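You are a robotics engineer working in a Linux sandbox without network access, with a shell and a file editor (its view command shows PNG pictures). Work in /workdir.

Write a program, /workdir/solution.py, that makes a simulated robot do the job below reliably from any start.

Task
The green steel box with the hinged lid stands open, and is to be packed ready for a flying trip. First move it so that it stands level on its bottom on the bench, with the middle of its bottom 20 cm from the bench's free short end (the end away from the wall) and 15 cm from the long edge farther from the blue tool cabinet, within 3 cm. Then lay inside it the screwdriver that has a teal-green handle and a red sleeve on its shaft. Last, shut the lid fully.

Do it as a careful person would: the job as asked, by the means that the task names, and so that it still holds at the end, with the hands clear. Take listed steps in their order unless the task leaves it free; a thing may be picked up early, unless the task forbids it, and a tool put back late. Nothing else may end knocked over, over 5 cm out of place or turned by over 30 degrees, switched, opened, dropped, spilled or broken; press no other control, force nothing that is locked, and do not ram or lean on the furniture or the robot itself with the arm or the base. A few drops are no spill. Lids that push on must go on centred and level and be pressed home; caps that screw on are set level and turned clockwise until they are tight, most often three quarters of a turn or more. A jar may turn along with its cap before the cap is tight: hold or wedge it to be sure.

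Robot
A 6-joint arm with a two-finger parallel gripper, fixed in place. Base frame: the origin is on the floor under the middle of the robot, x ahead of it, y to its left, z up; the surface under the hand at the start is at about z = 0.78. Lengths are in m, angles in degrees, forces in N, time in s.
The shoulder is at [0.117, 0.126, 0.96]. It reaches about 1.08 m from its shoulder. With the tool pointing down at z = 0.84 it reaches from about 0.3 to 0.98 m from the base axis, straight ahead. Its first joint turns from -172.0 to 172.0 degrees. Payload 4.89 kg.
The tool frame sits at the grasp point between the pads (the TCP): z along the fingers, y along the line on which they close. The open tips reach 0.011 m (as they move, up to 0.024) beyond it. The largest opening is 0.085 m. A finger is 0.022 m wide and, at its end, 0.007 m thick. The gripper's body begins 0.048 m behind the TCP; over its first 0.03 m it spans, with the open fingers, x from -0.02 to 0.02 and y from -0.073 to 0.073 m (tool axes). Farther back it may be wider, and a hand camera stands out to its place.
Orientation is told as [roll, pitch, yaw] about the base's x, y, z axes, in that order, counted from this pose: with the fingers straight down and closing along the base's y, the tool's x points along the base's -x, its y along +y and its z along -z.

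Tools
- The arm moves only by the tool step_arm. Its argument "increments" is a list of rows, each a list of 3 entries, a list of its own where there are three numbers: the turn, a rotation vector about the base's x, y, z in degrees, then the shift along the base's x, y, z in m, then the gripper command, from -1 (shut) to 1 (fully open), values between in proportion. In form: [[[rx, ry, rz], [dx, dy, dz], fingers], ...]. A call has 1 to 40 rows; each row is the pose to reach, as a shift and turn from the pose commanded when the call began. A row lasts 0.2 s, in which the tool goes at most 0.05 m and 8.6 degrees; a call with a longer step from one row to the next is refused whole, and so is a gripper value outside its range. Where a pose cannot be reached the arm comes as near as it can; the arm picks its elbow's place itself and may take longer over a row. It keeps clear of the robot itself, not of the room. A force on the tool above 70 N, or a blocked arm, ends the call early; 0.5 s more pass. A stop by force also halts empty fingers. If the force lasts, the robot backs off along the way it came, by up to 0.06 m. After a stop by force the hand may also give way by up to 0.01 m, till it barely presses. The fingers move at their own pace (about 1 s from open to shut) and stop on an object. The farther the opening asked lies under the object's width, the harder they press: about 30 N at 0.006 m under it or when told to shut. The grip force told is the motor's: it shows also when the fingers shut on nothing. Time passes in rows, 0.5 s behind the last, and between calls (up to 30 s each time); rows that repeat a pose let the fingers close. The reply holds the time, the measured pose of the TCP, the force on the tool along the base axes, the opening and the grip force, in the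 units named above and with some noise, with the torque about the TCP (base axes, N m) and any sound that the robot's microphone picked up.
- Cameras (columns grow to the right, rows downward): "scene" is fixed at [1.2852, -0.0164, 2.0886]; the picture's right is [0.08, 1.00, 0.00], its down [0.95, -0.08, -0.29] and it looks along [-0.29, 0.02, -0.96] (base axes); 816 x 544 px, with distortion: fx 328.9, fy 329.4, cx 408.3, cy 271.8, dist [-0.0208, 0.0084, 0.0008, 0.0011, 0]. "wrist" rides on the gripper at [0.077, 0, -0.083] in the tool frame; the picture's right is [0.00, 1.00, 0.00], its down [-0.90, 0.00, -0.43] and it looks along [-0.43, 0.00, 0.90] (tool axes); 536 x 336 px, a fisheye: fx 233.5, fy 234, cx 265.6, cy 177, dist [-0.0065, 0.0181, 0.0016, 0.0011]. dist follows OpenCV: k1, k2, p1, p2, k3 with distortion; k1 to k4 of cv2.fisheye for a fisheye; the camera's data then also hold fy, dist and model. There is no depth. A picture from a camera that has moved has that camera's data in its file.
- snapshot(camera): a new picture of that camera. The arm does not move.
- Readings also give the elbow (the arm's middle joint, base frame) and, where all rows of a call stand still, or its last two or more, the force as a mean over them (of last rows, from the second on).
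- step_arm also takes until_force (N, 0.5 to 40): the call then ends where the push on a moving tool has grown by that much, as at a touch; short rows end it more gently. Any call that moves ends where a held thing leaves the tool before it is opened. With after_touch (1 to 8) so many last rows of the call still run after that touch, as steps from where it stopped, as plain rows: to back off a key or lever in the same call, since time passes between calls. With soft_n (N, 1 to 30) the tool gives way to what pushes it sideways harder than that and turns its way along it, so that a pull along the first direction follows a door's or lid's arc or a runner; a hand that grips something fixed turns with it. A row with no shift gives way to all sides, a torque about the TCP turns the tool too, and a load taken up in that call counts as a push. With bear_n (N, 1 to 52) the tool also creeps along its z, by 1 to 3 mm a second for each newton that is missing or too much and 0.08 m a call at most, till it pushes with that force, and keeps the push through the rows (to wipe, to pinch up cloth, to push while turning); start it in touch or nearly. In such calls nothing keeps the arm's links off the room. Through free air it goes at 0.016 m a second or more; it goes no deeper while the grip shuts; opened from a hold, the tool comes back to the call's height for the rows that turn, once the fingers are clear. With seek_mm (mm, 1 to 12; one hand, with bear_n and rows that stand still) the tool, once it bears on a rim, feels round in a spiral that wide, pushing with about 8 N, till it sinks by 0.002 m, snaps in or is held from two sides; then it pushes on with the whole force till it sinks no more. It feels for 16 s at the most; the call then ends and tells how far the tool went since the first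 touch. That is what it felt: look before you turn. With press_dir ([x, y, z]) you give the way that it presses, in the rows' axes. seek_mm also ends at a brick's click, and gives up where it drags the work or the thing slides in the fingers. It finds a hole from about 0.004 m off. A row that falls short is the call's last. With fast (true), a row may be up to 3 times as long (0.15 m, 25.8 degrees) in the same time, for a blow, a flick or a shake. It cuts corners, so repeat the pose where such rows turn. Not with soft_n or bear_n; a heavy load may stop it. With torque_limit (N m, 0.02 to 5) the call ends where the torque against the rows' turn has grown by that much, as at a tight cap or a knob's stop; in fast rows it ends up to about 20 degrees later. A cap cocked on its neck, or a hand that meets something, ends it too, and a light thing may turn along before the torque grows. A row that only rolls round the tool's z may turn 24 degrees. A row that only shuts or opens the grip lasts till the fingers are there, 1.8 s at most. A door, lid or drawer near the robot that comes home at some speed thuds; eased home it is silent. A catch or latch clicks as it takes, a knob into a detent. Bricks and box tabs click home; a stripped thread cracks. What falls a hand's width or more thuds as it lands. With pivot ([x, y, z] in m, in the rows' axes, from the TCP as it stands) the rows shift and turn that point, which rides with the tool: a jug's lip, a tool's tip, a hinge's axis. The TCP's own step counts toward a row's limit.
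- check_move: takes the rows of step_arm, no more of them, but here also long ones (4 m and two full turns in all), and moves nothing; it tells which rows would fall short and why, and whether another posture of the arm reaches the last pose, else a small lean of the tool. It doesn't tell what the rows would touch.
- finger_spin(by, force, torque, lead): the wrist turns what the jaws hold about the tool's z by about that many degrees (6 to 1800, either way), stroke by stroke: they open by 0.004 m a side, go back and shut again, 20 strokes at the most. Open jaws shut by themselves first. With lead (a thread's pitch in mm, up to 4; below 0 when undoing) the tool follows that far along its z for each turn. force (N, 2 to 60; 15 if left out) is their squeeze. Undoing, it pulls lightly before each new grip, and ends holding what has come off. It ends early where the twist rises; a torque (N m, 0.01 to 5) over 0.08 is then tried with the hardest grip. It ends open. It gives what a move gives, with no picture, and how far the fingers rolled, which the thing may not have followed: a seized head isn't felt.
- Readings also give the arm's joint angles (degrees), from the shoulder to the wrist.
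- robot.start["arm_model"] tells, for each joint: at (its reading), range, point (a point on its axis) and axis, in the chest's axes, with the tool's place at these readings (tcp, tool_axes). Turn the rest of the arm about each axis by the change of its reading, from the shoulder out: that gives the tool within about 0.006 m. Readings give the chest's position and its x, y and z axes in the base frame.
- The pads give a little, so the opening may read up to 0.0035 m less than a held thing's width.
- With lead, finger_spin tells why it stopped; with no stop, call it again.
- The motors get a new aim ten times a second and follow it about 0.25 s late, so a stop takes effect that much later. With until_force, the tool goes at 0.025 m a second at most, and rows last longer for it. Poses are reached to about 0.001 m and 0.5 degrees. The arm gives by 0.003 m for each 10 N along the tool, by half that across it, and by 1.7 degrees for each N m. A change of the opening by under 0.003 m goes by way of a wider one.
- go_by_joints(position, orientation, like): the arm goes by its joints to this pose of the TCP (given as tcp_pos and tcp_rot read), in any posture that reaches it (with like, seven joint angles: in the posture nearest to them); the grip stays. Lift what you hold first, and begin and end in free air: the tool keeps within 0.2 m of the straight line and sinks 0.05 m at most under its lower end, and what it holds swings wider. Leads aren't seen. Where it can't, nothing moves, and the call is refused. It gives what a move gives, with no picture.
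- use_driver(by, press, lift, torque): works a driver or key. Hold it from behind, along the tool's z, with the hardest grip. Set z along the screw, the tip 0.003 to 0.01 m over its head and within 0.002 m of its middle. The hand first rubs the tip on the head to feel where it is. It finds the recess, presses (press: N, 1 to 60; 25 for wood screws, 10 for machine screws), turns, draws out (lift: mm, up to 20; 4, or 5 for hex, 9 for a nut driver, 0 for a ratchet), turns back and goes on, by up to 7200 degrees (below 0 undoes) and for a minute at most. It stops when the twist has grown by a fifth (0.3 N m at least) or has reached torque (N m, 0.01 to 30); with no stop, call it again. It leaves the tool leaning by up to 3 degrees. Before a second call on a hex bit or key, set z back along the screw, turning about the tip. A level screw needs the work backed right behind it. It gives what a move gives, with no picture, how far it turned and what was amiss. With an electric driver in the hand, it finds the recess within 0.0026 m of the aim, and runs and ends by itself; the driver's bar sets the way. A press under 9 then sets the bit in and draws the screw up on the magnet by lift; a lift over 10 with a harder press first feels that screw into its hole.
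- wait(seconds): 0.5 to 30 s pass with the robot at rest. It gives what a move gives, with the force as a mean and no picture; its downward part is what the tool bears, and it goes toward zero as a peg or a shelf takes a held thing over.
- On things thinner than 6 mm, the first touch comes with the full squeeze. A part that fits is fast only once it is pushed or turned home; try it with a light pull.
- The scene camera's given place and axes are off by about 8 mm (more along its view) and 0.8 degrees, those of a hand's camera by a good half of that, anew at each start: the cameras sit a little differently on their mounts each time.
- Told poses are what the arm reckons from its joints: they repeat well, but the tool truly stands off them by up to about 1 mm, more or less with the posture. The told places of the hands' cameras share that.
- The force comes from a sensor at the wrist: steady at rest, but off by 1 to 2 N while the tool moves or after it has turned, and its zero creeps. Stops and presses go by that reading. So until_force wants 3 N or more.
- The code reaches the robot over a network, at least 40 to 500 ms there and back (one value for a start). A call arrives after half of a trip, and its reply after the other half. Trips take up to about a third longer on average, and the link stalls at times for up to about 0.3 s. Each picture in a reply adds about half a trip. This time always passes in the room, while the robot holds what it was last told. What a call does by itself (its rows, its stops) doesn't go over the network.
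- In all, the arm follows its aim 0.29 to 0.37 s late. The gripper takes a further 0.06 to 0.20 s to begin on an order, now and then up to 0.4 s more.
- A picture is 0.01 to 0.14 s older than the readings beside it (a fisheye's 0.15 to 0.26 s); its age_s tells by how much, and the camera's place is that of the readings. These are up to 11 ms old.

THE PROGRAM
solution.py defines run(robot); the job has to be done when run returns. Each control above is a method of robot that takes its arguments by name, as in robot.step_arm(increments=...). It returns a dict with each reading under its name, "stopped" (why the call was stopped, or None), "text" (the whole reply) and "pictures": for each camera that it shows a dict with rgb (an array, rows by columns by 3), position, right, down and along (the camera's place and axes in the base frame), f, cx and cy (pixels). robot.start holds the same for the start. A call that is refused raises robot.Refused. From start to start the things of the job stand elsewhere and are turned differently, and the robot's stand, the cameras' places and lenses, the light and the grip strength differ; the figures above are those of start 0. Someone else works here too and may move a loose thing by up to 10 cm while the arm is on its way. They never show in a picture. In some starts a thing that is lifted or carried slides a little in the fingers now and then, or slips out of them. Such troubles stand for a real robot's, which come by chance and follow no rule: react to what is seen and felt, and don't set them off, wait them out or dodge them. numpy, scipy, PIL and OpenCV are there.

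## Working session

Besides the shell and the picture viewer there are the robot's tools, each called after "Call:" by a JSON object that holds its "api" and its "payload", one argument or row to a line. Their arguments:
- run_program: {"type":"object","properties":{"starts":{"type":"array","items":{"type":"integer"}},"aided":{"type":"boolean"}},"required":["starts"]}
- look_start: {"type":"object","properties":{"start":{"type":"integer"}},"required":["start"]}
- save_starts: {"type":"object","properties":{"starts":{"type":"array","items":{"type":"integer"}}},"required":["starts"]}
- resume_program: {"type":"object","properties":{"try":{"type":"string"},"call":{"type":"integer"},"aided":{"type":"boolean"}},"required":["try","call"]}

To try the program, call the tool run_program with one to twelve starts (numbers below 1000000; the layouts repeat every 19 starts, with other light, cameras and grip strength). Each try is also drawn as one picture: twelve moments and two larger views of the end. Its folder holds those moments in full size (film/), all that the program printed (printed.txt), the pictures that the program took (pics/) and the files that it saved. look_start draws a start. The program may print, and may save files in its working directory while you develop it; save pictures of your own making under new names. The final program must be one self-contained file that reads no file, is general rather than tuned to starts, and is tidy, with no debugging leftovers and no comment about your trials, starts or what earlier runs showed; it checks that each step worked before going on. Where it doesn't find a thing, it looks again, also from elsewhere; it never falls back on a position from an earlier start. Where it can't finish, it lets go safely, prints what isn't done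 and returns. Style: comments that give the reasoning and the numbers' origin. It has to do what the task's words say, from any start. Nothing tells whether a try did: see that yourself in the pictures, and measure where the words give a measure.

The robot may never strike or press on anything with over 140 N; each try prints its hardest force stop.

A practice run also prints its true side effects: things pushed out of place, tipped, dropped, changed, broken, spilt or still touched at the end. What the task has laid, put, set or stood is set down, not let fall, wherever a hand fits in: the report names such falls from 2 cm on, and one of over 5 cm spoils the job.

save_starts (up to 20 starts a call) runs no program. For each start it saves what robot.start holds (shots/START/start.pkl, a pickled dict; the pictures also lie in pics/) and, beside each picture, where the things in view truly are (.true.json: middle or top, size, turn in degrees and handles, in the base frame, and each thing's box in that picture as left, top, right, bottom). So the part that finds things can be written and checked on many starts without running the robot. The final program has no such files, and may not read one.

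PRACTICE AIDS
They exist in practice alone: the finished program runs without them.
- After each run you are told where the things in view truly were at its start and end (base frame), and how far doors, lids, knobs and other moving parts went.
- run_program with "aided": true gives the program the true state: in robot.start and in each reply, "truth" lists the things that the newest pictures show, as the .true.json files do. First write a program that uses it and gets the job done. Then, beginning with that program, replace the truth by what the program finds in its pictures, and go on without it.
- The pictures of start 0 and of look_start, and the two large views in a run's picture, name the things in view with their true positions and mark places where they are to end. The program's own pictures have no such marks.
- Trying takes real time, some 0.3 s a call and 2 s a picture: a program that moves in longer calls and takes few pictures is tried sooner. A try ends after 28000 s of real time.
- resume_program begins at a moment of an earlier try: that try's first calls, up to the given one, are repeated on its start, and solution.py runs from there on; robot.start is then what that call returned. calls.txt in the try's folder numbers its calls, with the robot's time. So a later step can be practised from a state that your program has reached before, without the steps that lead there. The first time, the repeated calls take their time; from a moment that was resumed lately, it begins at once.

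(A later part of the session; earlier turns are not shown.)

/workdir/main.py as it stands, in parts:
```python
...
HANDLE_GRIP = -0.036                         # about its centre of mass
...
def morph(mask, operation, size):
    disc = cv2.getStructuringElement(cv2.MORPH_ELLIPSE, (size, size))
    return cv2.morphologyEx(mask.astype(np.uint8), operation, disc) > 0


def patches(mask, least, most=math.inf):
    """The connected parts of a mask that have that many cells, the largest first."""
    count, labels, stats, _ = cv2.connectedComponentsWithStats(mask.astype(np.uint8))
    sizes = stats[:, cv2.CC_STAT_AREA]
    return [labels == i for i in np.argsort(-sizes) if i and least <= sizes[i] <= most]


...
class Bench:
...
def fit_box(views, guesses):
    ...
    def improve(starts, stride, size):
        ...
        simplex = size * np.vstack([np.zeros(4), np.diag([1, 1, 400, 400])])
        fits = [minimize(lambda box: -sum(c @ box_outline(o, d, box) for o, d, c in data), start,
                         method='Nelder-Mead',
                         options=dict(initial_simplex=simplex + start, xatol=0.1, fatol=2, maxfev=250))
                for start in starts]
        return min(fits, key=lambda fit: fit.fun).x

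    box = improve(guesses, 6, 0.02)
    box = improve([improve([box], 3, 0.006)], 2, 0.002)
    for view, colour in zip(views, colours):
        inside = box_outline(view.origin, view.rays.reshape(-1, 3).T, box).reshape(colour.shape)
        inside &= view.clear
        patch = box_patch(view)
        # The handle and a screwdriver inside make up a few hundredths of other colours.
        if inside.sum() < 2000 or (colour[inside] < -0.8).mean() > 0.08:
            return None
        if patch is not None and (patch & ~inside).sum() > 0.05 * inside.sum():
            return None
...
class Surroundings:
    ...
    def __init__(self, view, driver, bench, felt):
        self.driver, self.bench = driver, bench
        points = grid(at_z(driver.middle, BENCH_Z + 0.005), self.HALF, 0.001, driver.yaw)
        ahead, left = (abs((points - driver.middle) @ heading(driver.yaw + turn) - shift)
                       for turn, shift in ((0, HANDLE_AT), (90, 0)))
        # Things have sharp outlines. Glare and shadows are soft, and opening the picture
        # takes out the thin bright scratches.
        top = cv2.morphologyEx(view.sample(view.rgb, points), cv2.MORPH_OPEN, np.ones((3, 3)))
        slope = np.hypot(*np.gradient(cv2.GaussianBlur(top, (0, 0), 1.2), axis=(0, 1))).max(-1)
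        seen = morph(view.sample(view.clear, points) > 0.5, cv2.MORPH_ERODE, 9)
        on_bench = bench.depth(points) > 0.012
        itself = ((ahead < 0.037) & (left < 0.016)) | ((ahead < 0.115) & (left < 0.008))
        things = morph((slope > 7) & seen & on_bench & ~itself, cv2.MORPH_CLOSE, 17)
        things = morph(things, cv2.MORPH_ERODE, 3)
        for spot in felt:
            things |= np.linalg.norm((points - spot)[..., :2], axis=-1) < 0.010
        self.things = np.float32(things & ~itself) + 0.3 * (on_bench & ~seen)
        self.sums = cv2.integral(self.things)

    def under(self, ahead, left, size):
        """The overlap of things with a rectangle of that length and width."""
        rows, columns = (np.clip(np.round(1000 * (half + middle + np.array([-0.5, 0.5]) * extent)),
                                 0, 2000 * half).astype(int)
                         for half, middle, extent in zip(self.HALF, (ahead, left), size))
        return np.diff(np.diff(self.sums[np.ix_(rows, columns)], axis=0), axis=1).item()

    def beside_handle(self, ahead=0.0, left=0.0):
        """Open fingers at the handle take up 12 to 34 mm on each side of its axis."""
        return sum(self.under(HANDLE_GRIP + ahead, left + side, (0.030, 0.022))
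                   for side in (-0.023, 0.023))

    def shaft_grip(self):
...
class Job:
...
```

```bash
                shift = ahead * heading(self.driver.yaw) + left * heading(self.driver.yaw + 90)
                # The weight is in the handle, which has to stay well on the bench.
                if self.bench.depth(self.driver.middle + shift + HANDLE_AT * heading(self.driver.yaw)) < 0.05:
                    continue
                on_way = max(self.under(grip + part * ahead, part * left, (0.026, 0.036))
                             + self.under(HANDLE_AT + part * ahead, part * left, HANDLE_SIZE)
                             for part in np.linspace(0.1, 1, 10))
                overlap = on_way + self.beside_handle(ahead, left)
                options.append((overlap + 100 * math.hypot(ahead, left), overlap, shift))
        if not options:
            return None, math.inf
        _, overlap, shift = min(options, key=lambda option: option[0])
        return shift, overlap


# ---------------------------------------------------------------- moving the arm

class Arm:
    """Moves to poses given as a position and [roll, pitch, yaw]."""

    def __init__(self, robot):
        self.robot, self.readings, self.grip = robot, robot.start, 1.0

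    @property
    def position(self):
        return np.array(self.readings['tcp_pos'])

    @property
    def angles(self):
        return np.array(self.readings['tcp_rot'])

    @property
    def opening(self):
        return self.readings['opening']

    def follow(self, poses, **options):
        """One row for each pose. Tells whether the call ran to its end."""
        back = tool_axes(self.angles).T
        rows = [[Rotation.from_matrix(tool_axes(angles) @ back).as_rotvec(degrees=True).tolist(),
                 (position - self.position).tolist(), self.grip] for position, angles in poses]
        self.readings = self.robot.step_arm(increments=rows, **options)
        return not self.readings['stopped']

    def line(self, position, angles, step, **options):
        """Goes straight, at most step in a row. Tells whether it got there unstopped."""
        start, end = (np.r_[p, a] for p, a in ((self.position, self.angles), (position, angles)))
        for pose in (start, end):
            # The last joint has under a full turn; its middle is about at the arm's bearing.
            pose[5] = bearing(pose) + wrap(pose[5] - bearing(pose))
        count = math.ceil(max(np.linalg.norm((end - start)[:3]) / step,
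                              np.linalg.norm((end - start)[3:]) / 7, 1))
        poses = [(pose[:3], pose[3:]) for pose in np.linspace(start, end, count + 1)[1:]]
        return all(self.follow(poses[i:i + 40], **options) for i in range(0, count, 40))

    def go(self, position, angles=None, opening=None, step=0.04):
        """A move through free air."""
        if opening is not None:
            self.grip = 2 * opening / WIDE - 1
        if not self.line(position, self.angles if angles is None else angles, step):
            raise Retry(f'a move was cut short ({self.readings["stopped"]})')
        if np.linalg.norm(self.position - position) > 0.012:
            raise Retry('the arm fell short of its aim')

    def feel(self, position, angles=None, force=TOUCH, step=0.005):
        """A slow move that ends at a touch. Tells whether the way was free."""
        return self.line(position, self.angles if angles is None else angles, step, until_force=force)

    def rise(self, z=TRAVEL_Z):
        if self.position[2] < z - 0.005:
            self.go(at_z(self.position, z), step=0.03)

    def fingers(self, opening):
        """Opens to that width; 0 grips."""
        self.grip = 2 * opening / WIDE - 1
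        self.follow([(self.position, self.angles)])

    def settle(self):
        """Fresh readings at rest; by then a picture, being a little old, shows this pose too."""
        self.readings = self.robot.wait(seconds=0.5)
        return self.readings


# ---------------------------------------------------------------- the job

class Job:
    def __init__(self, robot):
        self.robot, self.arm = robot, Arm(robot)
        self.mount, self.gain = np.zeros(6), np.ones(3)
        self.bench = self.goal = None
        self.box = self.box_spot = self.driver = None    # as last seen
        self.felt = []                                   # where fingers came down on something
        self.let_go = None                               # how to get the hand free just now
        self.placed = self.packed = self.shut = False

    # ---- looking ----

    def look(self):
        readings = self.arm.settle()
        picture = self.robot.snapshot(camera='wrist')['pictures']['wrist']
        return View(picture, readings, self.mount, self.gain)

    def lookouts(self):
        for position, angles in LOOKOUTS:
            self.arm.rise()
            self.arm.go(np.array(position), angles, WIDE)
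            yield self.look()

    def survey(self):
        """Calibrates the camera and finds the bench, the goal, and about where the things are."""
        middle = at_z(np.mean([position for position, _ in LOOKOUTS[:3]], 0), BENCH_Z)
        views = []
        for view in self.lookouts():
            views.append(view)
            mount = calibrate(views, middle) if len(views) >= 3 else None
            if mount is None:
                continue
            self.mount, self.gain = mount, white_gain(views)
            views = [View(v.picture, v.readings, self.mount, self.gain) for v in views]
            self.bench = find_bench(views, middle)
            self.goal = find_goal(views, self.bench) if self.bench else None
            if self.goal is not None:
                self.box_spot = spot_box(views)
                self.driver = self.spot_driver(views)
                return
        raise GiveUp("the bench's edges and the cabinet could not be made out")

    @staticmethod
    def spot_driver(views):
        found = (find_driver(view, view.readings['tcp_pos'], 0.45) for view in views)
        return next((driver for driver in found if driver), None)

    def look_at_box(self):
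        """Finds the box from above, and returns that view."""
        others = self.lookouts()
        for _ in range(len(LOOKOUTS) + 3):
            if self.box_spot is None:
                view = next(others, None)
                if view is None:
                    break
                self.box_spot = spot_box([view])
                continue
            # The camera sits behind the fingers, so the hand goes a little past the box. Where
            # that is too far out, it leans to look ahead instead.
            aim = self.box_spot
            short = max(aim[0] + 0.03 - 0.84, 0)
            self.arm.rise()
            self.arm.go(vec(aim[0] + 0.03 - short, aim[1], 1.12), (0, -min(70 * short, 25), 0), WIDE)
            view = self.look()
            box = find_box(view, self.box)
            self.box_spot = at_z(box, RIM_Z) if box else spot_box([view])
            if box and apart(box, aim) < 0.06:
                self.box = box
                return view
            if not box and self.box_spot is not None and apart(self.box_spot, aim) < 0.03:
                self.box_spot = None
        raise GiveUp('the box was not found standing on the bench')

    def check_box(self):
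        """A look from close by. It sees too little of the lid to tell its angle."""
        view = self.look()
        seen = fit_box([view], [self.box])
        if not seen or apart(seen, self.box) > 0.010 or abs(wrap(seen.yaw - self.box.yaw)) > 5:
            raise Retry('the box is no longer where it was')
        return view, seen._replace(lid=self.box.lid)

    def look_at_driver(self):
        """Finds the screwdriver from above, the hand in line with it, and returns that view."""
        others = self.lookouts()
        for _ in range(len(LOOKOUTS) + 3):
            if self.driver is None:
                view = next(others, None)
                if view is None:
                    break
                self.driver = self.spot_driver([view])
                continue
            aim = self.driver
            over = aim.middle + 0.03 * heading(aim.yaw)
            # Within 25 cm of the box the hand has to stay over the height of the lid.
            if min(apart(over, self.box), apart(self.arm.position, self.box)) < 0.25:
                self.arm.rise()
                self.arm.go(at_z(over, TRAVEL_Z), (0, 0, aim.yaw), WIDE)
            self.arm.go(at_z(over, 0.96 if apart(over, self.box) > 0.25 else TRAVEL_Z), (0, 0, aim.yaw), WIDE)
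            view = self.look()
            self.driver = find_driver(view, aim.middle, 0.2)
            if self.driver and apart(self.driver.middle, aim.middle) < 0.03 and abs(wrap(self.driver.yaw - aim.yaw)) < 20:
                return view
        raise Retry('the screwdriver was not found on the bench')

    # ---- moving the box ----

    def leave_box(self):
        """Opens the fingers at the box's wall and goes straight up, past the lid."""
        self.arm.fingers(0.045)
        self.arm.rise()

    def set_box_down(self):
        # The box weighs 7 N: when the push has grown by more, the bench bears all of it.
        self.arm.feel(at_z(self.arm.position, RIM_Z - 0.025), force=9, step=0.002)
        self.leave_box()

    def move_box(self):
        """Carries the box by the end wall that is nearer to the robot."""
        arm = self.arm
        side = -1 if heading(self.box.yaw) @ at_z(self.box, 0) > 0 else 1

        def wall(middle, yaw, z):
            return at_z(middle, z) + side * (BOX_HALF[0] - SHEET / 2) * heading(yaw)

        if apart(wall(self.box, self.box.yaw, 0), (0, 0)) > PINCH_REACH:
            return self.pull_box(side)
        # Turned like this the fingers straddle the wall and the camera is away from the lid.
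        arm.go(wall(self.box, self.box.yaw, TRAVEL_Z), (0, 0, self.box.yaw + 90), 0.047)
        self.let_go = self.leave_box
        grip_z = RIM_Z - 0.015
        for z in (RIM_Z + 0.045, grip_z):
            if not arm.feel(wall(self.box, self.box.yaw, z), (0, 0, self.box.yaw + 90)):
                raise Retry("the hand met something on its way to the box's wall")
            _, self.box = self.check_box()
        empty = arm.readings['force'][2]
        arm.fingers(0)
        self.let_go = self.set_box_down
        # 2 cm clears the bench with the far end sagging, and is no fall to speak of.
        carry_z = grip_z + 0.02
        arm.go(at_z(arm.position, carry_z), step=0.005)
        if empty - arm.settle()['force'][2] < 2:
            raise Retry('the box did not come up with the hand')
        # First across, into the lane that leads to the goal, and square with the bench.
        yaw = self.box.yaw - wrap(self.box.yaw - self.bench.yaw, 90)
        target = wall(self.goal, yaw, carry_z)
        lane = target + ((arm.position - target) @ self.bench.along) * self.bench.along
        for position in (lane, target):
            arm.go(position, (0, 0, yaw + 90), step=0.015)
        self.box = Box(self.goal[0], self.goal[1], yaw, self.box.lid)
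        self.box_spot = at_z(self.goal, RIM_Z)

    def pull_box(self, side):
        """Draws a box that is out of reach nearer: leaning, shut fingers hook its near wall."""
        arm, box = self.arm, self.box
        inward = -side * heading(box.yaw)
        hook = at_z(box, 0) - (BOX_HALF[0] - 0.036) * inward
        arm.go(at_z(hook - 0.03 * inward, TRAVEL_Z), (0, -30, bearing(inward)), 0)
        self.let_go = self.unhook
        for z in (RIM_Z + 0.065, RIM_Z - 0.007):
            if not arm.feel(at_z(hook, z)):
                raise Retry('the hand met something on its way into the box')
            if z > RIM_Z:
                self.check_box()
        # Towards the goal, which also draws it away from the bench's edge. Sliding takes under
        # 10 N; much more means that it has caught on something.
        pull = 0.14 * heading(bearing(self.goal - at_z(box, 0)))
        if not arm.feel(arm.position + pull, force=20):
            raise Retry('the box would not slide')
        self.box_spot = at_z(box, RIM_Z) + 0.8 * pull

    def unhook(self):
        lean = tool_axes(self.arm.angles)[:, 2]
        self.arm.go(self.arm.position + 0.02 * at_z(lean, 0))
        self.arm.rise()

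    # ---- packing the screwdriver ----

    def leave_driver(self):
        """Opens just enough to clear the screwdriver, not so far as to push its neighbours."""
        self.arm.fingers(self.arm.opening + 0.010)
        self.arm.rise(RIM_Z + 0.07)

    def grip_driver(self, grip):
        """Comes down and grips the screwdriver at that place. Tells whether that worked."""
        arm = self.arm
        width, least = (0.022, 0.015) if grip == HANDLE_GRIP else (0.0035, 0.001)
        opening = width + 0.015

        def pose(z):
            return at_z(self.driver.middle + grip * heading(self.driver.yaw), z), (0, 0, self.driver.yaw)

        arm.go(*pose(arm.position[2]), opening)
        for z in (LOW_Z + 0.045, LOW_Z):
            free = arm.feel(*pose(z), step=0.005 if z > LOW_Z else 0.003)
            before, seen = self.driver, find_driver(self.look(), self.driver.middle, 0.12)
            if seen:
                self.driver = seen
            moved = seen and (apart(seen.middle, before.middle) > 0.008 or abs(wrap(seen.yaw - before.yaw)) > 6)
            if moved or (not seen and z > LOW_Z):
                print('The screwdriver is no longer where it was; looking again.')
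                return False
            # The pads still reach under the axis if the tips stop up to 4 mm short.
            if not free and arm.position[2] > LOW_Z + 0.004:
                print('A finger came down on something beside the screwdriver.')
                self.felt += [arm.position + side * (opening / 2 + 0.006) * heading(before.yaw + 90) for side in (-1, 1)]
                return False
        arm.fingers(0)
        if least < arm.settle()['opening'] < width + 0.006:
            return True
        print('The fingers did not close on the screwdriver.')
        arm.fingers(max(opening, arm.opening + 0.005))
        return False

    def pick_driver(self):
        """Gets the screwdriver into the hand, and returns where along it the fingers are.

        Held by the handle it stays level. Where its neighbours leave no room for fingers there,
        it is first drawn out by its shaft, and only if that can't be done carried by the shaft.
        """
        arm, slides = self.arm, 0
        for _ in range(12):
            room = Surroundings(self.look_at_driver(), self.driver, self.bench, self.felt)
            grip, shift = HANDLE_GRIP, None
            # Up to 60 mm2 is the blur of outlines and stray marks on the bench.
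            if room.beside_handle() > 60:
                slide, overlap = room.best_slide()
                if slides < 3 and overlap < min(120, room.beside_handle() - 40):
                    grip, shift = room.shaft_grip(), slide
                elif room.beside_handle() > 120:
                    grip = room.shaft_grip()
            self.let_go = lambda: arm.rise(RIM_Z + 0.07)
            if self.grip_driver(grip):
                self.let_go = self.leave_driver
                if shift is not None:
                    slides += 1
                    start = arm.position
                    arm.feel(start + shift, force=8)
                    self.driver = self.driver._replace(middle=self.driver.middle + arm.position - start)
                elif self.lift_driver():
                    return grip
            self.free_hand()
        raise GiveUp('the screwdriver could not be picked up')

    def lift_driver(self):
        """Lifts it off the bench, at first only a little. Tells whether it came along."""
        arm, held = self.arm, self.arm.opening
        for z, step in ((LOW_Z + 0.015, 0.003), (LOW_Z + 0.04, 0.005), (RIM_Z + 0.07, 0.02)):
            if not arm.line(at_z(arm.position, z), arm.angles, step) or arm.settle()['opening'] < held / 2:
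                print('The screwdriver slipped out of the fingers.')
                self.let_go = lambda: arm.rise(RIM_Z + 0.07)
                return False
        return True

    def lay_down(self, floor):
        """Lowers the held screwdriver until something bears it. Tells whether that is the floor."""
        for _ in range(3):
            self.arm.feel(at_z(self.arm.position, floor + TIP_REACH - 0.004), force=4, step=0.002)
            if self.arm.position[2] < floor + TIP_REACH + 0.010:
                return True
        return False

    def pack_driver(self):
        arm = self.arm
        grip = self.pick_driver()
        source, source_angles, held = arm.position, arm.angles, arm.opening

        def still_held():
            return arm.settle()['opening'] > held / 2

        def put_back():
            if still_held():
                arm.rise()
                arm.go(at_z(source, TRAVEL_Z), source_angles, step=0.03)
                arm.go(source)
                self.lay_down(BENCH_Z)
                self.leave_driver()

        self.let_go = put_back
        arm.rise()
        # Lengthwise and in the middle, it has 3 cm to each end wall; the camera passes over one.
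        for z in (TRAVEL_Z, RIM_Z + 0.07, RIM_Z + 0.035):
            yaw = wrap(self.box.yaw, 180)
            pose = at_z(self.box, z) + grip * heading(yaw), (0, 0, yaw)
            if z == TRAVEL_Z:
                arm.go(*pose, step=0.03)
            elif not arm.feel(*pose):
                raise Retry('the way into the box was not free')
            _, self.box = self.check_box()
            if not still_held():
                raise Retry('the screwdriver slipped out of the fingers')
        if not self.lay_down(BENCH_Z + SHEET):
            raise Retry("the screwdriver did not reach the box's bottom")
        self.let_go = self.leave_driver

    # ---- swinging the lid ----

    def lid_pose(self, angle, back=0.0):
        """The hand's pose on the lid's handle, or that far back from it.

        It leans 45 degrees from the lid's normal towards the free edge, so that over the whole
        swing it stays within 60 degrees of upright. The bar lies 8 mm inside the fingertips.
        """
        angles = (45 - angle, 0, self.box.yaw)
        bar = at_z(self.box, BENCH_Z) + turned('z', self.box.yaw) @ (HINGE + lid_axes(angle) @ LID_BAR)
        return bar - (TIP_REACH - 0.0085 + back) * tool_axes(angles)[:, 2], angles

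    def leave_lid(self):
        arm = self.arm
        arm.fingers(0.022)
        arm.go(arm.position - 0.07 * tool_axes(arm.angles)[:, 2], step=0.02)
        arm.rise(1.10)

    def swing_lid(self, top_view, target):
        """Takes the lid by its handle and leads it round the hinge, so that it never falls."""
        arm = self.arm
        position, angles = self.lid_pose(self.box.lid, 0.10)
        arm.go(at_z(position, 1.12), angles, 0.025)
        self.let_go = self.leave_lid
        for back in (0.10, 0.035, 0.0):
            if not arm.feel(*self.lid_pose(self.box.lid, back)):
                raise Retry("the hand met something on its way to the lid's handle")
            view, _ = self.check_box()
            if back:
                # Seen from above and from here at once, hinge and handle are known best.
                self.box = fit_box([top_view, view], [self.box]) or self.box
        arm.fingers(0)
        if not 0.004 < arm.settle()['opening'] < 0.013:    # the bar is 8 mm thick
            raise Retry("the fingers did not close on the lid's handle")
        # The last 5 degrees, 1 cm at the handle, are left to touch.
        near = 5 if target == 0 else target - 5
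        count = math.ceil(abs(near - self.box.lid) / 3) + 1
        swung = arm.follow([self.lid_pose(angle) for angle in np.linspace(self.box.lid, near, count + 1)[1:]])
        if not swung or arm.settle()['opening'] < 0.004:
            raise Retry("the lid's handle did not follow the hand")
        if target == 0:
            home = self.lid_pose(0)[0]
            for force in (4, 8):
                touched = not arm.feel(*self.lid_pose(-4), force=force, step=0.0008)
                self.shut = touched and arm.position[2] < home[2] + 0.005
                if self.shut:
                    break
        self.box = self.box._replace(lid=target)

    # ---- the whole ----

    def free_hand(self):
        action, self.let_go = self.let_go, None
        if action:
            action()

    def next_step(self):
        """Looks at how things stand and does the first step still open. Tells if none is."""
        if self.goal is None:
            self.survey()
        view = self.look_at_box()
        self.placed = apart(self.box, self.goal) < (PLACED_LIMIT if self.placed else PLACING_LIMIT)
        self.shut = self.shut and self.box.lid < 15
        if self.box.lid > 85:
            self.packed = driver_in_box(view, self.box)
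        if self.placed and self.packed:
            if self.shut:
                return True
            self.swing_lid(view, 0)
        elif self.box.lid <= 85:
            self.swing_lid(view, LID_OPEN)
        elif not self.placed:
            self.move_box()
        else:
            self.pack_driver()
        self.free_hand()
        return False

    def work(self):
        # Three steps and the last look do it; the other rounds are for putting things right.
        for _ in range(20):
            try:
                self.free_hand()
                if self.next_step():
                    return
            except (Retry, self.robot.Refused) as trouble:
                print(f'Looking again: {trouble}.')
        raise GiveUp('too many steps went wrong')

    def stand_clear(self):
        for action in (self.free_hand, self.arm.rise):
            try:
                action()
            except (Retry, self.robot.Refused) as trouble:
                print(f'While letting go: {trouble}.')


def run(robot):
    job = Job(robot)
    try:
        job.work()
        print(f'Done: the box stands {1000 * apart(job.box, job.goal):.0f} mm from its place, '
              'with the screwdriver inside and the lid shut.')
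    except GiveUp as reason:
        steps = {'moving the box to its place': job.placed,
                 'laying the screwdriver in it': job.packed, 'shutting the lid': job.shut}
        print(f'Stopped, as {reason}. Not done: {", ".join(s for s in steps if not steps[s])}.')
    finally:
        job.stand_clear()
E
cat > t7.py <<'E'
from main import *; from lg import *
import time
np.set_printoptions(suppress=True,linewidth=200); ims=[]
for r in ['009_start0','009_start1','009_start3','009_start23','009_start24','009_start25']:
  Ls=L(r); mid=vec(.627,.213,BENCH_Z); V=[View(l['pic'],l['read'],np.zeros(6),np.ones(3)) for l in Ls[:3]]; t=time.time()
  m=calibrate(V,mid); g=white_gain(V); W=lambda l:View(l['pic'],l['read'],m,g); V=[W(l) for l in Ls[:3]]
  b=find_bench(V,mid); goal=find_goal(V,b); T=np.array(th(Ls[1],'teal screwdriver')['centre'])
  print(r,(m*1e3).round(1),'goal err',((goal-T+[.142-.2,.662-.15,0])[:2]*1e3).round(1),'spot',(spot_box(V)-th(Ls[3],'steel battery box')['centre']).round(3),[d and round(apart(d.middle,T),4) for d in [Job.spot_driver([v]) for v in V]],round(time.time()-t,1))
  for l in Ls:
    if l['tag'] in('boxtop','sdin2','end'):
        t=time.time(); v=W(l); x=find_box(v,None); B=th(l,'steel battery box'); print('   ',l['tag'],x and (np.array(x)-[*B['centre'][:2],B['yaw'],0]).round(4),x and driver_in_box(v,x),round(time.time()-t,1))
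    if l['tag']=='sdtop':
        v=W(l); d=find_driver(v,l['read']['tcp_pos'],.2); t=time.time(); s=Surroundings(v,d,b,[]); sh,ov=s.best_slide()
        print('    sd',round(s.beside_handle()),s.shaft_grip(),(sh@turned('z',d.yaw)).round(3),round(ov),round(time.time()-t,1))
        if len(ims)<12: ims.append(cv2.cvtColor(np.uint8(s.things*190),cv2.COLOR_GRAY2BGR))
mont(ims,'pics/m.png',6,0.8)
E
python3 t7.py
```

```text
009_start0 [ 0.6 -0.5 -3.9  1.1  7.8  1.6] goal err [-5.6 -2.3] spot [0.016 0.058 0.038] [0.0009, 0.0013, 0.0017] 2.1
    boxtop [ -0.0007  -0.0005  -0.4177 105.6353] False 0.2
    boxtop [ -0.0009  -0.0014  -0.5456 106.2746] False 0.2
    sd 520 0.058 [0.12 0.   0.  ] 0 0.5
    sd 0 0.058 [-0.  0.  0.] 0 0.3
    sdin2 [  0.0031  -0.0078   2.4442 111.1123] True 0.2
    end [  -0.0024   -0.0001 -179.9699    5.9516] False 0.3
009_start1 [ 0.3  0.8 -6.   7.1  2.2 -4.1] goal err [-3.  1.] spot [0.015 0.053 0.038] [0.0008, 0.0014, None] 1.6
    boxtop [  0.0013  -0.0011   0.6127 106.8236] False 0.2
    boxtop [ -0.0005   0.0006   0.2323 106.2845] False 0.3
    sd 572 0.058 [0.1 0.  0. ] 0 0.5
    sd 0 0.05 [-0.  0.  0.] 0 0.3
    sd 0 0.058 [-0.  0.  0.] 0 0.3
    sdin2 [ -0.0007   0.0012   0.4062 106.0063] True 0.2
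    end [  -0.0001    0.0008 -179.5879    5.7352] False 0.2
009_start3 [ 0.7  2.9  0.9 -0.5 -4.1  5. ] goal err [-5.1  0.8] spot [-0.063  0.022  0.038] [0.0017, 0.0009, 0.0008] 2.4
    boxtop [  0.0022  -0.0027   0.2408 105.9237] False 0.2
    boxtop [  0.0004  -0.0018  -0.048  105.0913] False 0.2
    boxtop [ -0.0001  -0.0018  -0.2894 105.7153] False 0.2
    boxtop [  0.0007  -0.0014   0.0795 105.7353] False 0.2
    sd 554 0.058 [ 0.11  -0.005  0.   ] 34 0.5
    sd 0 0.058 [-0.  0.  0.] 0 0.3
    sd 1 0.058 [-0.     0.005  0.   ] 0 0.3
    sdin2 [ -0.0002  -0.0016   0.1226 105.7584] True 0.2
    end [-0.0002 -0.0018 -0.71    2.1678] False 0.2
009_start23 [ 0.4  2.2  2.3 -5.6 -2.4  5.1] goal err [-4.7 -1.9] spot [-0.006  0.039  0.038] [None, 0.0024, 0.0043] 2.6
    boxtop [  0.0012  -0.0003   0.2576 106.2422] False 0.2
    boxtop [  0.0012  -0.0008  -0.1733 106.6163] False 0.2
    sd 557 0.058 [0.12 0.   0.  ] 0 0.5
    sd 0 0.058 [-0.  0.  0.] 0 0.3
    sdin2 [  0.0011  -0.0008  -0.3182 106.3914] True 0.2
    end [  -0.0012    0.0005 -179.8583    5.3077] False 0.2
009_start24 [ 2.1  1.2 -7.   3.4 -7.7  2.7] goal err [1. 3.] spot [-0.007  0.038  0.038] [0.0008, 0.0016, None] 2.4
    boxtop [  0.0021  -0.0002   0.7472 105.7628] False 0.2
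    boxtop [  0.002   -0.001    0.9026 106.2734] False 0.2
    sd 490 0.058 [0.1 0.  0. ] 0 0.5
    sd 0 0.058 [-0.  0.  0.] 0 0.3
    sd 132 0.058 [-0.    0.01  0.  ] 0 0.3
    sdin2 [  0.0004   0.0007   0.1801 105.3642] True 0.2
    end [   0.0001    0.0013 -179.7991    5.8039] False 0.2
009_start25 [ 6.  -0.2  8.4  2.7  2.3 -0.2] goal err [-3. -1.] spot [-0.021  0.031  0.038] [0.0011, 0.0002, 0.0021] 2.0
    boxtop [  0.0025  -0.0013   0.3342 106.2277] False 0.2
    boxtop [  0.0025   0.0003   0.5963 105.464 ] False 0.2
    sd 518 0.058 [0.1 0.  0. ] 0 0.5
    sd 0 0.058 [-0.  0.  0.] 0 0.3
    sdin2 [  0.0005  -0.0009   0.6844 106.1833] True 0.2
    end [0.0004 0.0008 0.0315 4.178 ] False 0.2
```

View /workdir/pics/m.png

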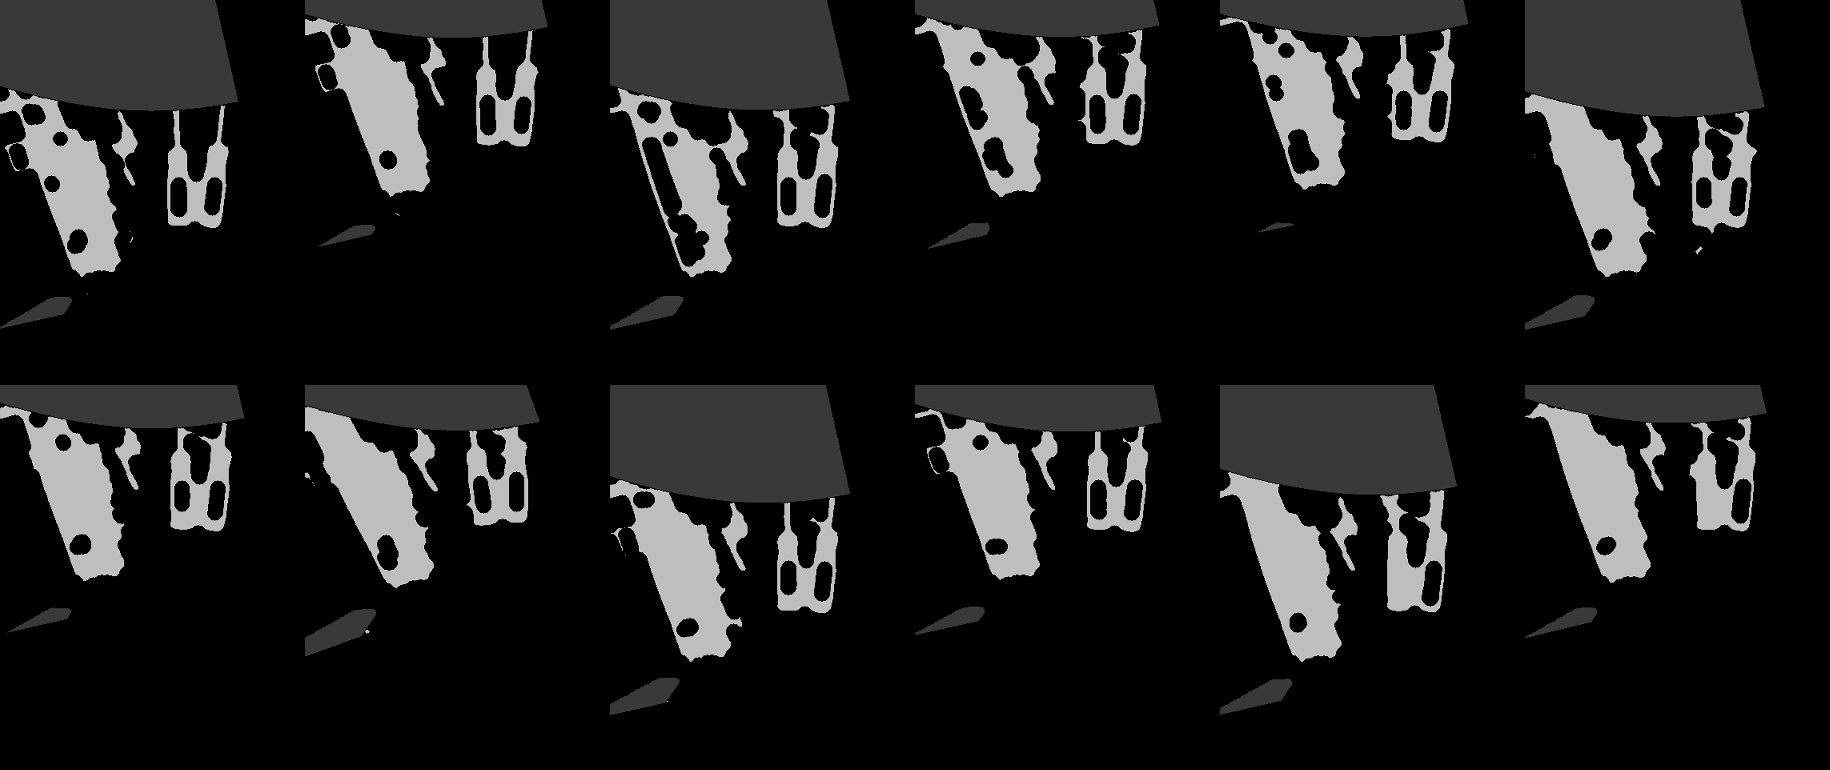

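```bash
cd /workdir && python3 - <<'E'
s=open('main.py').read()
s=s.replace("""    box = improve([improve([box], 3, 0.006)], 2, 0.002)
""","""    # A simplex tends to stall in the valley along which shift and lid angle make up for each
    # other, so it is set up afresh several times, to both sides.
    for stride, size in ((3, -0.008), (3, 0.006), (2, -0.004), (2, 0.002)):
        box = improve([box], stride, size)
""")
s=s.replace("""        things = morph(things, cv2.MORPH_ERODE, 3)
""","""        for hollow in patches(~things, 1, 1200):       # the plain tops of thick things
            things |= hollow
        things = morph(things, cv2.MORPH_ERODE, 3)
""")
s=s.replace("""    def beside_handle(self, ahead=0.0, left=0.0):
        \"\"\"Open fingers at the handle take up 12 to 34 mm on each side of its axis.\"\"\"
        return sum(self.under(HANDLE_GRIP + ahead, left + side, (0.030, 0.022))
                   for side in (-0.023, 0.023))
""","""    def beside_handle(self, ahead=0.0, left=0.0, spare=0.0):
        \"\"\"Open fingers at the handle take up 12 to 34 mm on each side of its axis.\"\"\"
        return sum(self.under(HANDLE_GRIP + ahead, left + side, (0.026 + 2 * spare, 0.022 + 2 * spare))
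                   for side in (-0.023, 0.023))
""")
s=s.replace("""                options.append((overlap + 100 * math.hypot(ahead, left), overlap, shift))
""","""                # Among free places, one with room to spare is better, and then a near one.
                rank = overlap + 0.2 * self.beside_handle(ahead, left, 0.008) + 200 * math.hypot(ahead, left)
                options.append((rank, overlap, shift))
""")
open('main.py','w').write(s)
E
cat > dev_tail.py <<'E'


# ======== development wrapper ========
import pickle, sys, traceback
_LOG = []
_run = run
class _Spy:
    def __init__(s, robot): s._r = robot; s.start = robot.start; s.Refused = robot.Refused; s.truth = None; s.calls = []
    def __getattr__(s, name):
        f = getattr(s._r, name)
        def g(**k):
            r = f(**k)
            if name == 'snapshot': s.truth = r.get('truth')
            else:
                st = [x.name for x in traceback.extract_stack()[:-1] if x.name not in ('follow', 'line', 'g')][-2:]
                s.calls.append((st, r['time_s'], r['tcp_pos'], r['tcp_rot'], r['force'], r['opening'], (r['stopped'] or '')[:50], [x for x in r['text'].split('\n') if 'heard' in x]))
            return r
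        return g
_look = Job.look
def _spy_look(self):
    v = _look(self)
    tag = '/'.join(x.name for x in traceback.extract_stack()[-3:-1])
    _LOG.append(dict(tag=tag, pic=v.picture, truth=self.robot.truth or [], read={k: x for k, x in v.readings.items() if k not in ('pictures', 'truth')},
                     mount=self.mount, gain=self.gain, box=self.box and tuple(self.box), driver=self.driver and tuple(self.driver), goal=self.goal))
    return v
Job.look = _spy_look
def run(robot):
    spy = _Spy(robot)
    try: _run(spy)
    finally:
        pickle.dump(_LOG, open('log.pkl', 'wb'))
        open('moves.txt', 'w').write('\n'.join(' '.join(map(str, c)) for c in spy.calls) + '\n')
E
python3 t7.py | grep -E "sd |sdin2" | head -12; cat main.py dev_tail.py > solution.py
```

```text
    sd 428 0.058 [0.12  0.005 0.   ] 0 0.5
    sd 0 0.058 [-0.    0.01  0.  ] 0 0.3
    sdin2 [ -0.0003  -0.0011   0.0349 106.311 ] True 0.2
    sd 474 0.058 [0.1   0.005 0.   ] 0 0.5
    sd 0 0.058 [-0.    0.01  0.  ] 0 0.3
    sd 0 0.05 [-0.    0.01  0.  ] 0 0.3
    sdin2 [ -0.0009   0.0011   0.343  106.0531] True 0.2
    sd 460 0.058 [0.12  0.005 0.   ] 26 0.5
    sd 0 0.058 [-0.    0.01  0.  ] 0 0.3
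    sd 0 0.058 [0.01  0.015 0.   ] 0 0.3
    sdin2 [ -0.0003  -0.0012   0.1185 105.4642] True 0.2
    sd 461 0.058 [0.12  0.005 0.   ] 0 0.5
```

Call:
{"api": "run_program", "payload": {
  "starts": [0,3],
  "aided": true
}}

```text
start 0: the program ran to its end; ended at 194 s after 105 calls; force stops 0; side effects: none; picture: runs/010_start0/film.png
truly, at the start (base frame, m): steel battery box middle [0.732, -0.074, 0.817], turned 0.0 degrees; bare bench edge top [1.08, -0.075, 0.78], turned -180.0 degrees; teal screwdriver middle [0.602, 0.462, 0.791], turned 77.0 degrees; steel battery box top [0.732, -0.074, 0.783], turned 0.0 degrees; battery box lid middle [0.732, 0.019, 0.927], turned to 105.0 degrees (shut 0.0, open 105.0)
truly, at the end (base frame, m): steel battery box middle [0.656, -0.055, 0.817], turned 1.0 degrees; bare bench edge top [1.08, -0.075, 0.78], turned -180.0 degrees; battery box lid middle [0.656, -0.057, 0.859], turned to -0.0 degrees (shut 0.0, open 105.0); orange left-turning propeller middle [0.9, 0.126, 0.783], turned -81.0 degrees
truly, parts that move: battery box lid turns from 0 (shut) to 105 (open) degrees: 105 at the start, -0 to 105 on the way, -0 at the end; roll stick turns from 0 (shut) to 22 (open) degrees: -0 at the start, -0 to -0 on the way, -0 at the end; front right motor turns from 0 (shut) to 360 (open) degrees: -0 at the start, -0 to -0 on the way, -0 at the end
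Done: the box stands 3 mm from its place, with the screwdriver inside and the lid shut.

start 3: the program ran to its end; ended at 234 s after 120 calls; force stops 0; side effects: none; picture: runs/010_start3/film.png
truly, at the start (base frame, m): steel battery box middle [1.073, -0.061, 0.817], turned 0.0 degrees; bare bench edge top [1.03, -0.075, 0.78], turned 180.0 degrees; teal screwdriver middle [0.552, 0.462, 0.791], turned 77.0 degrees; steel battery box top [1.073, -0.061, 0.783], turned 0.0 degrees; battery box lid middle [1.073, 0.032, 0.927], turned to 105.0 degrees (shut 0.0, open 105.0)
truly, at the end (base frame, m): steel battery box middle [0.608, -0.055, 0.817], turned 1.0 degrees; bare bench edge top [1.03, -0.075, 0.78], turned 180.0 degrees; battery box lid middle [0.608, -0.057, 0.859], turned to -0.0 degrees (shut 0.0, open 105.0); orange left-turning propeller middle [0.85, 0.126, 0.783], turned -81.0 degrees
truly, parts that move: battery box lid turns from 0 (shut) to 105 (open) degrees: 105 at the start, -0 to 105 on the way, -0 at the end; roll stick turns from 0 (shut) to 22 (open) degrees: -0 at the start, -0 to -0 on the way, -0 at the end; transmitter model wheel turns from 0 (shut) to 360 (open) degrees: -0 at the start, -0 to -0 on the way, -0 at the end; pitch stick turns from 0 (shut) to 24 (open) degrees: -0.1 at the start, -0.1 to -0.1 on the way, -0.1 at the end; transmitter select key slides from 0 (shut) to 1 (open) mm: -0 at the start, -0 to -0 on the way, -0 at the end; beeper switch turns from -16 (shut) to 16 (open) degrees: -16 at the start, -16 to -16 on the way, -16 at the end; front right motor turns from 0 (shut) to 360 (open) degrees: -0 at the start, -0 to -0 on the way, -0 at the end
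Done: the box stands 5 mm from its place, with the screwdriver inside and the lid shut.
```

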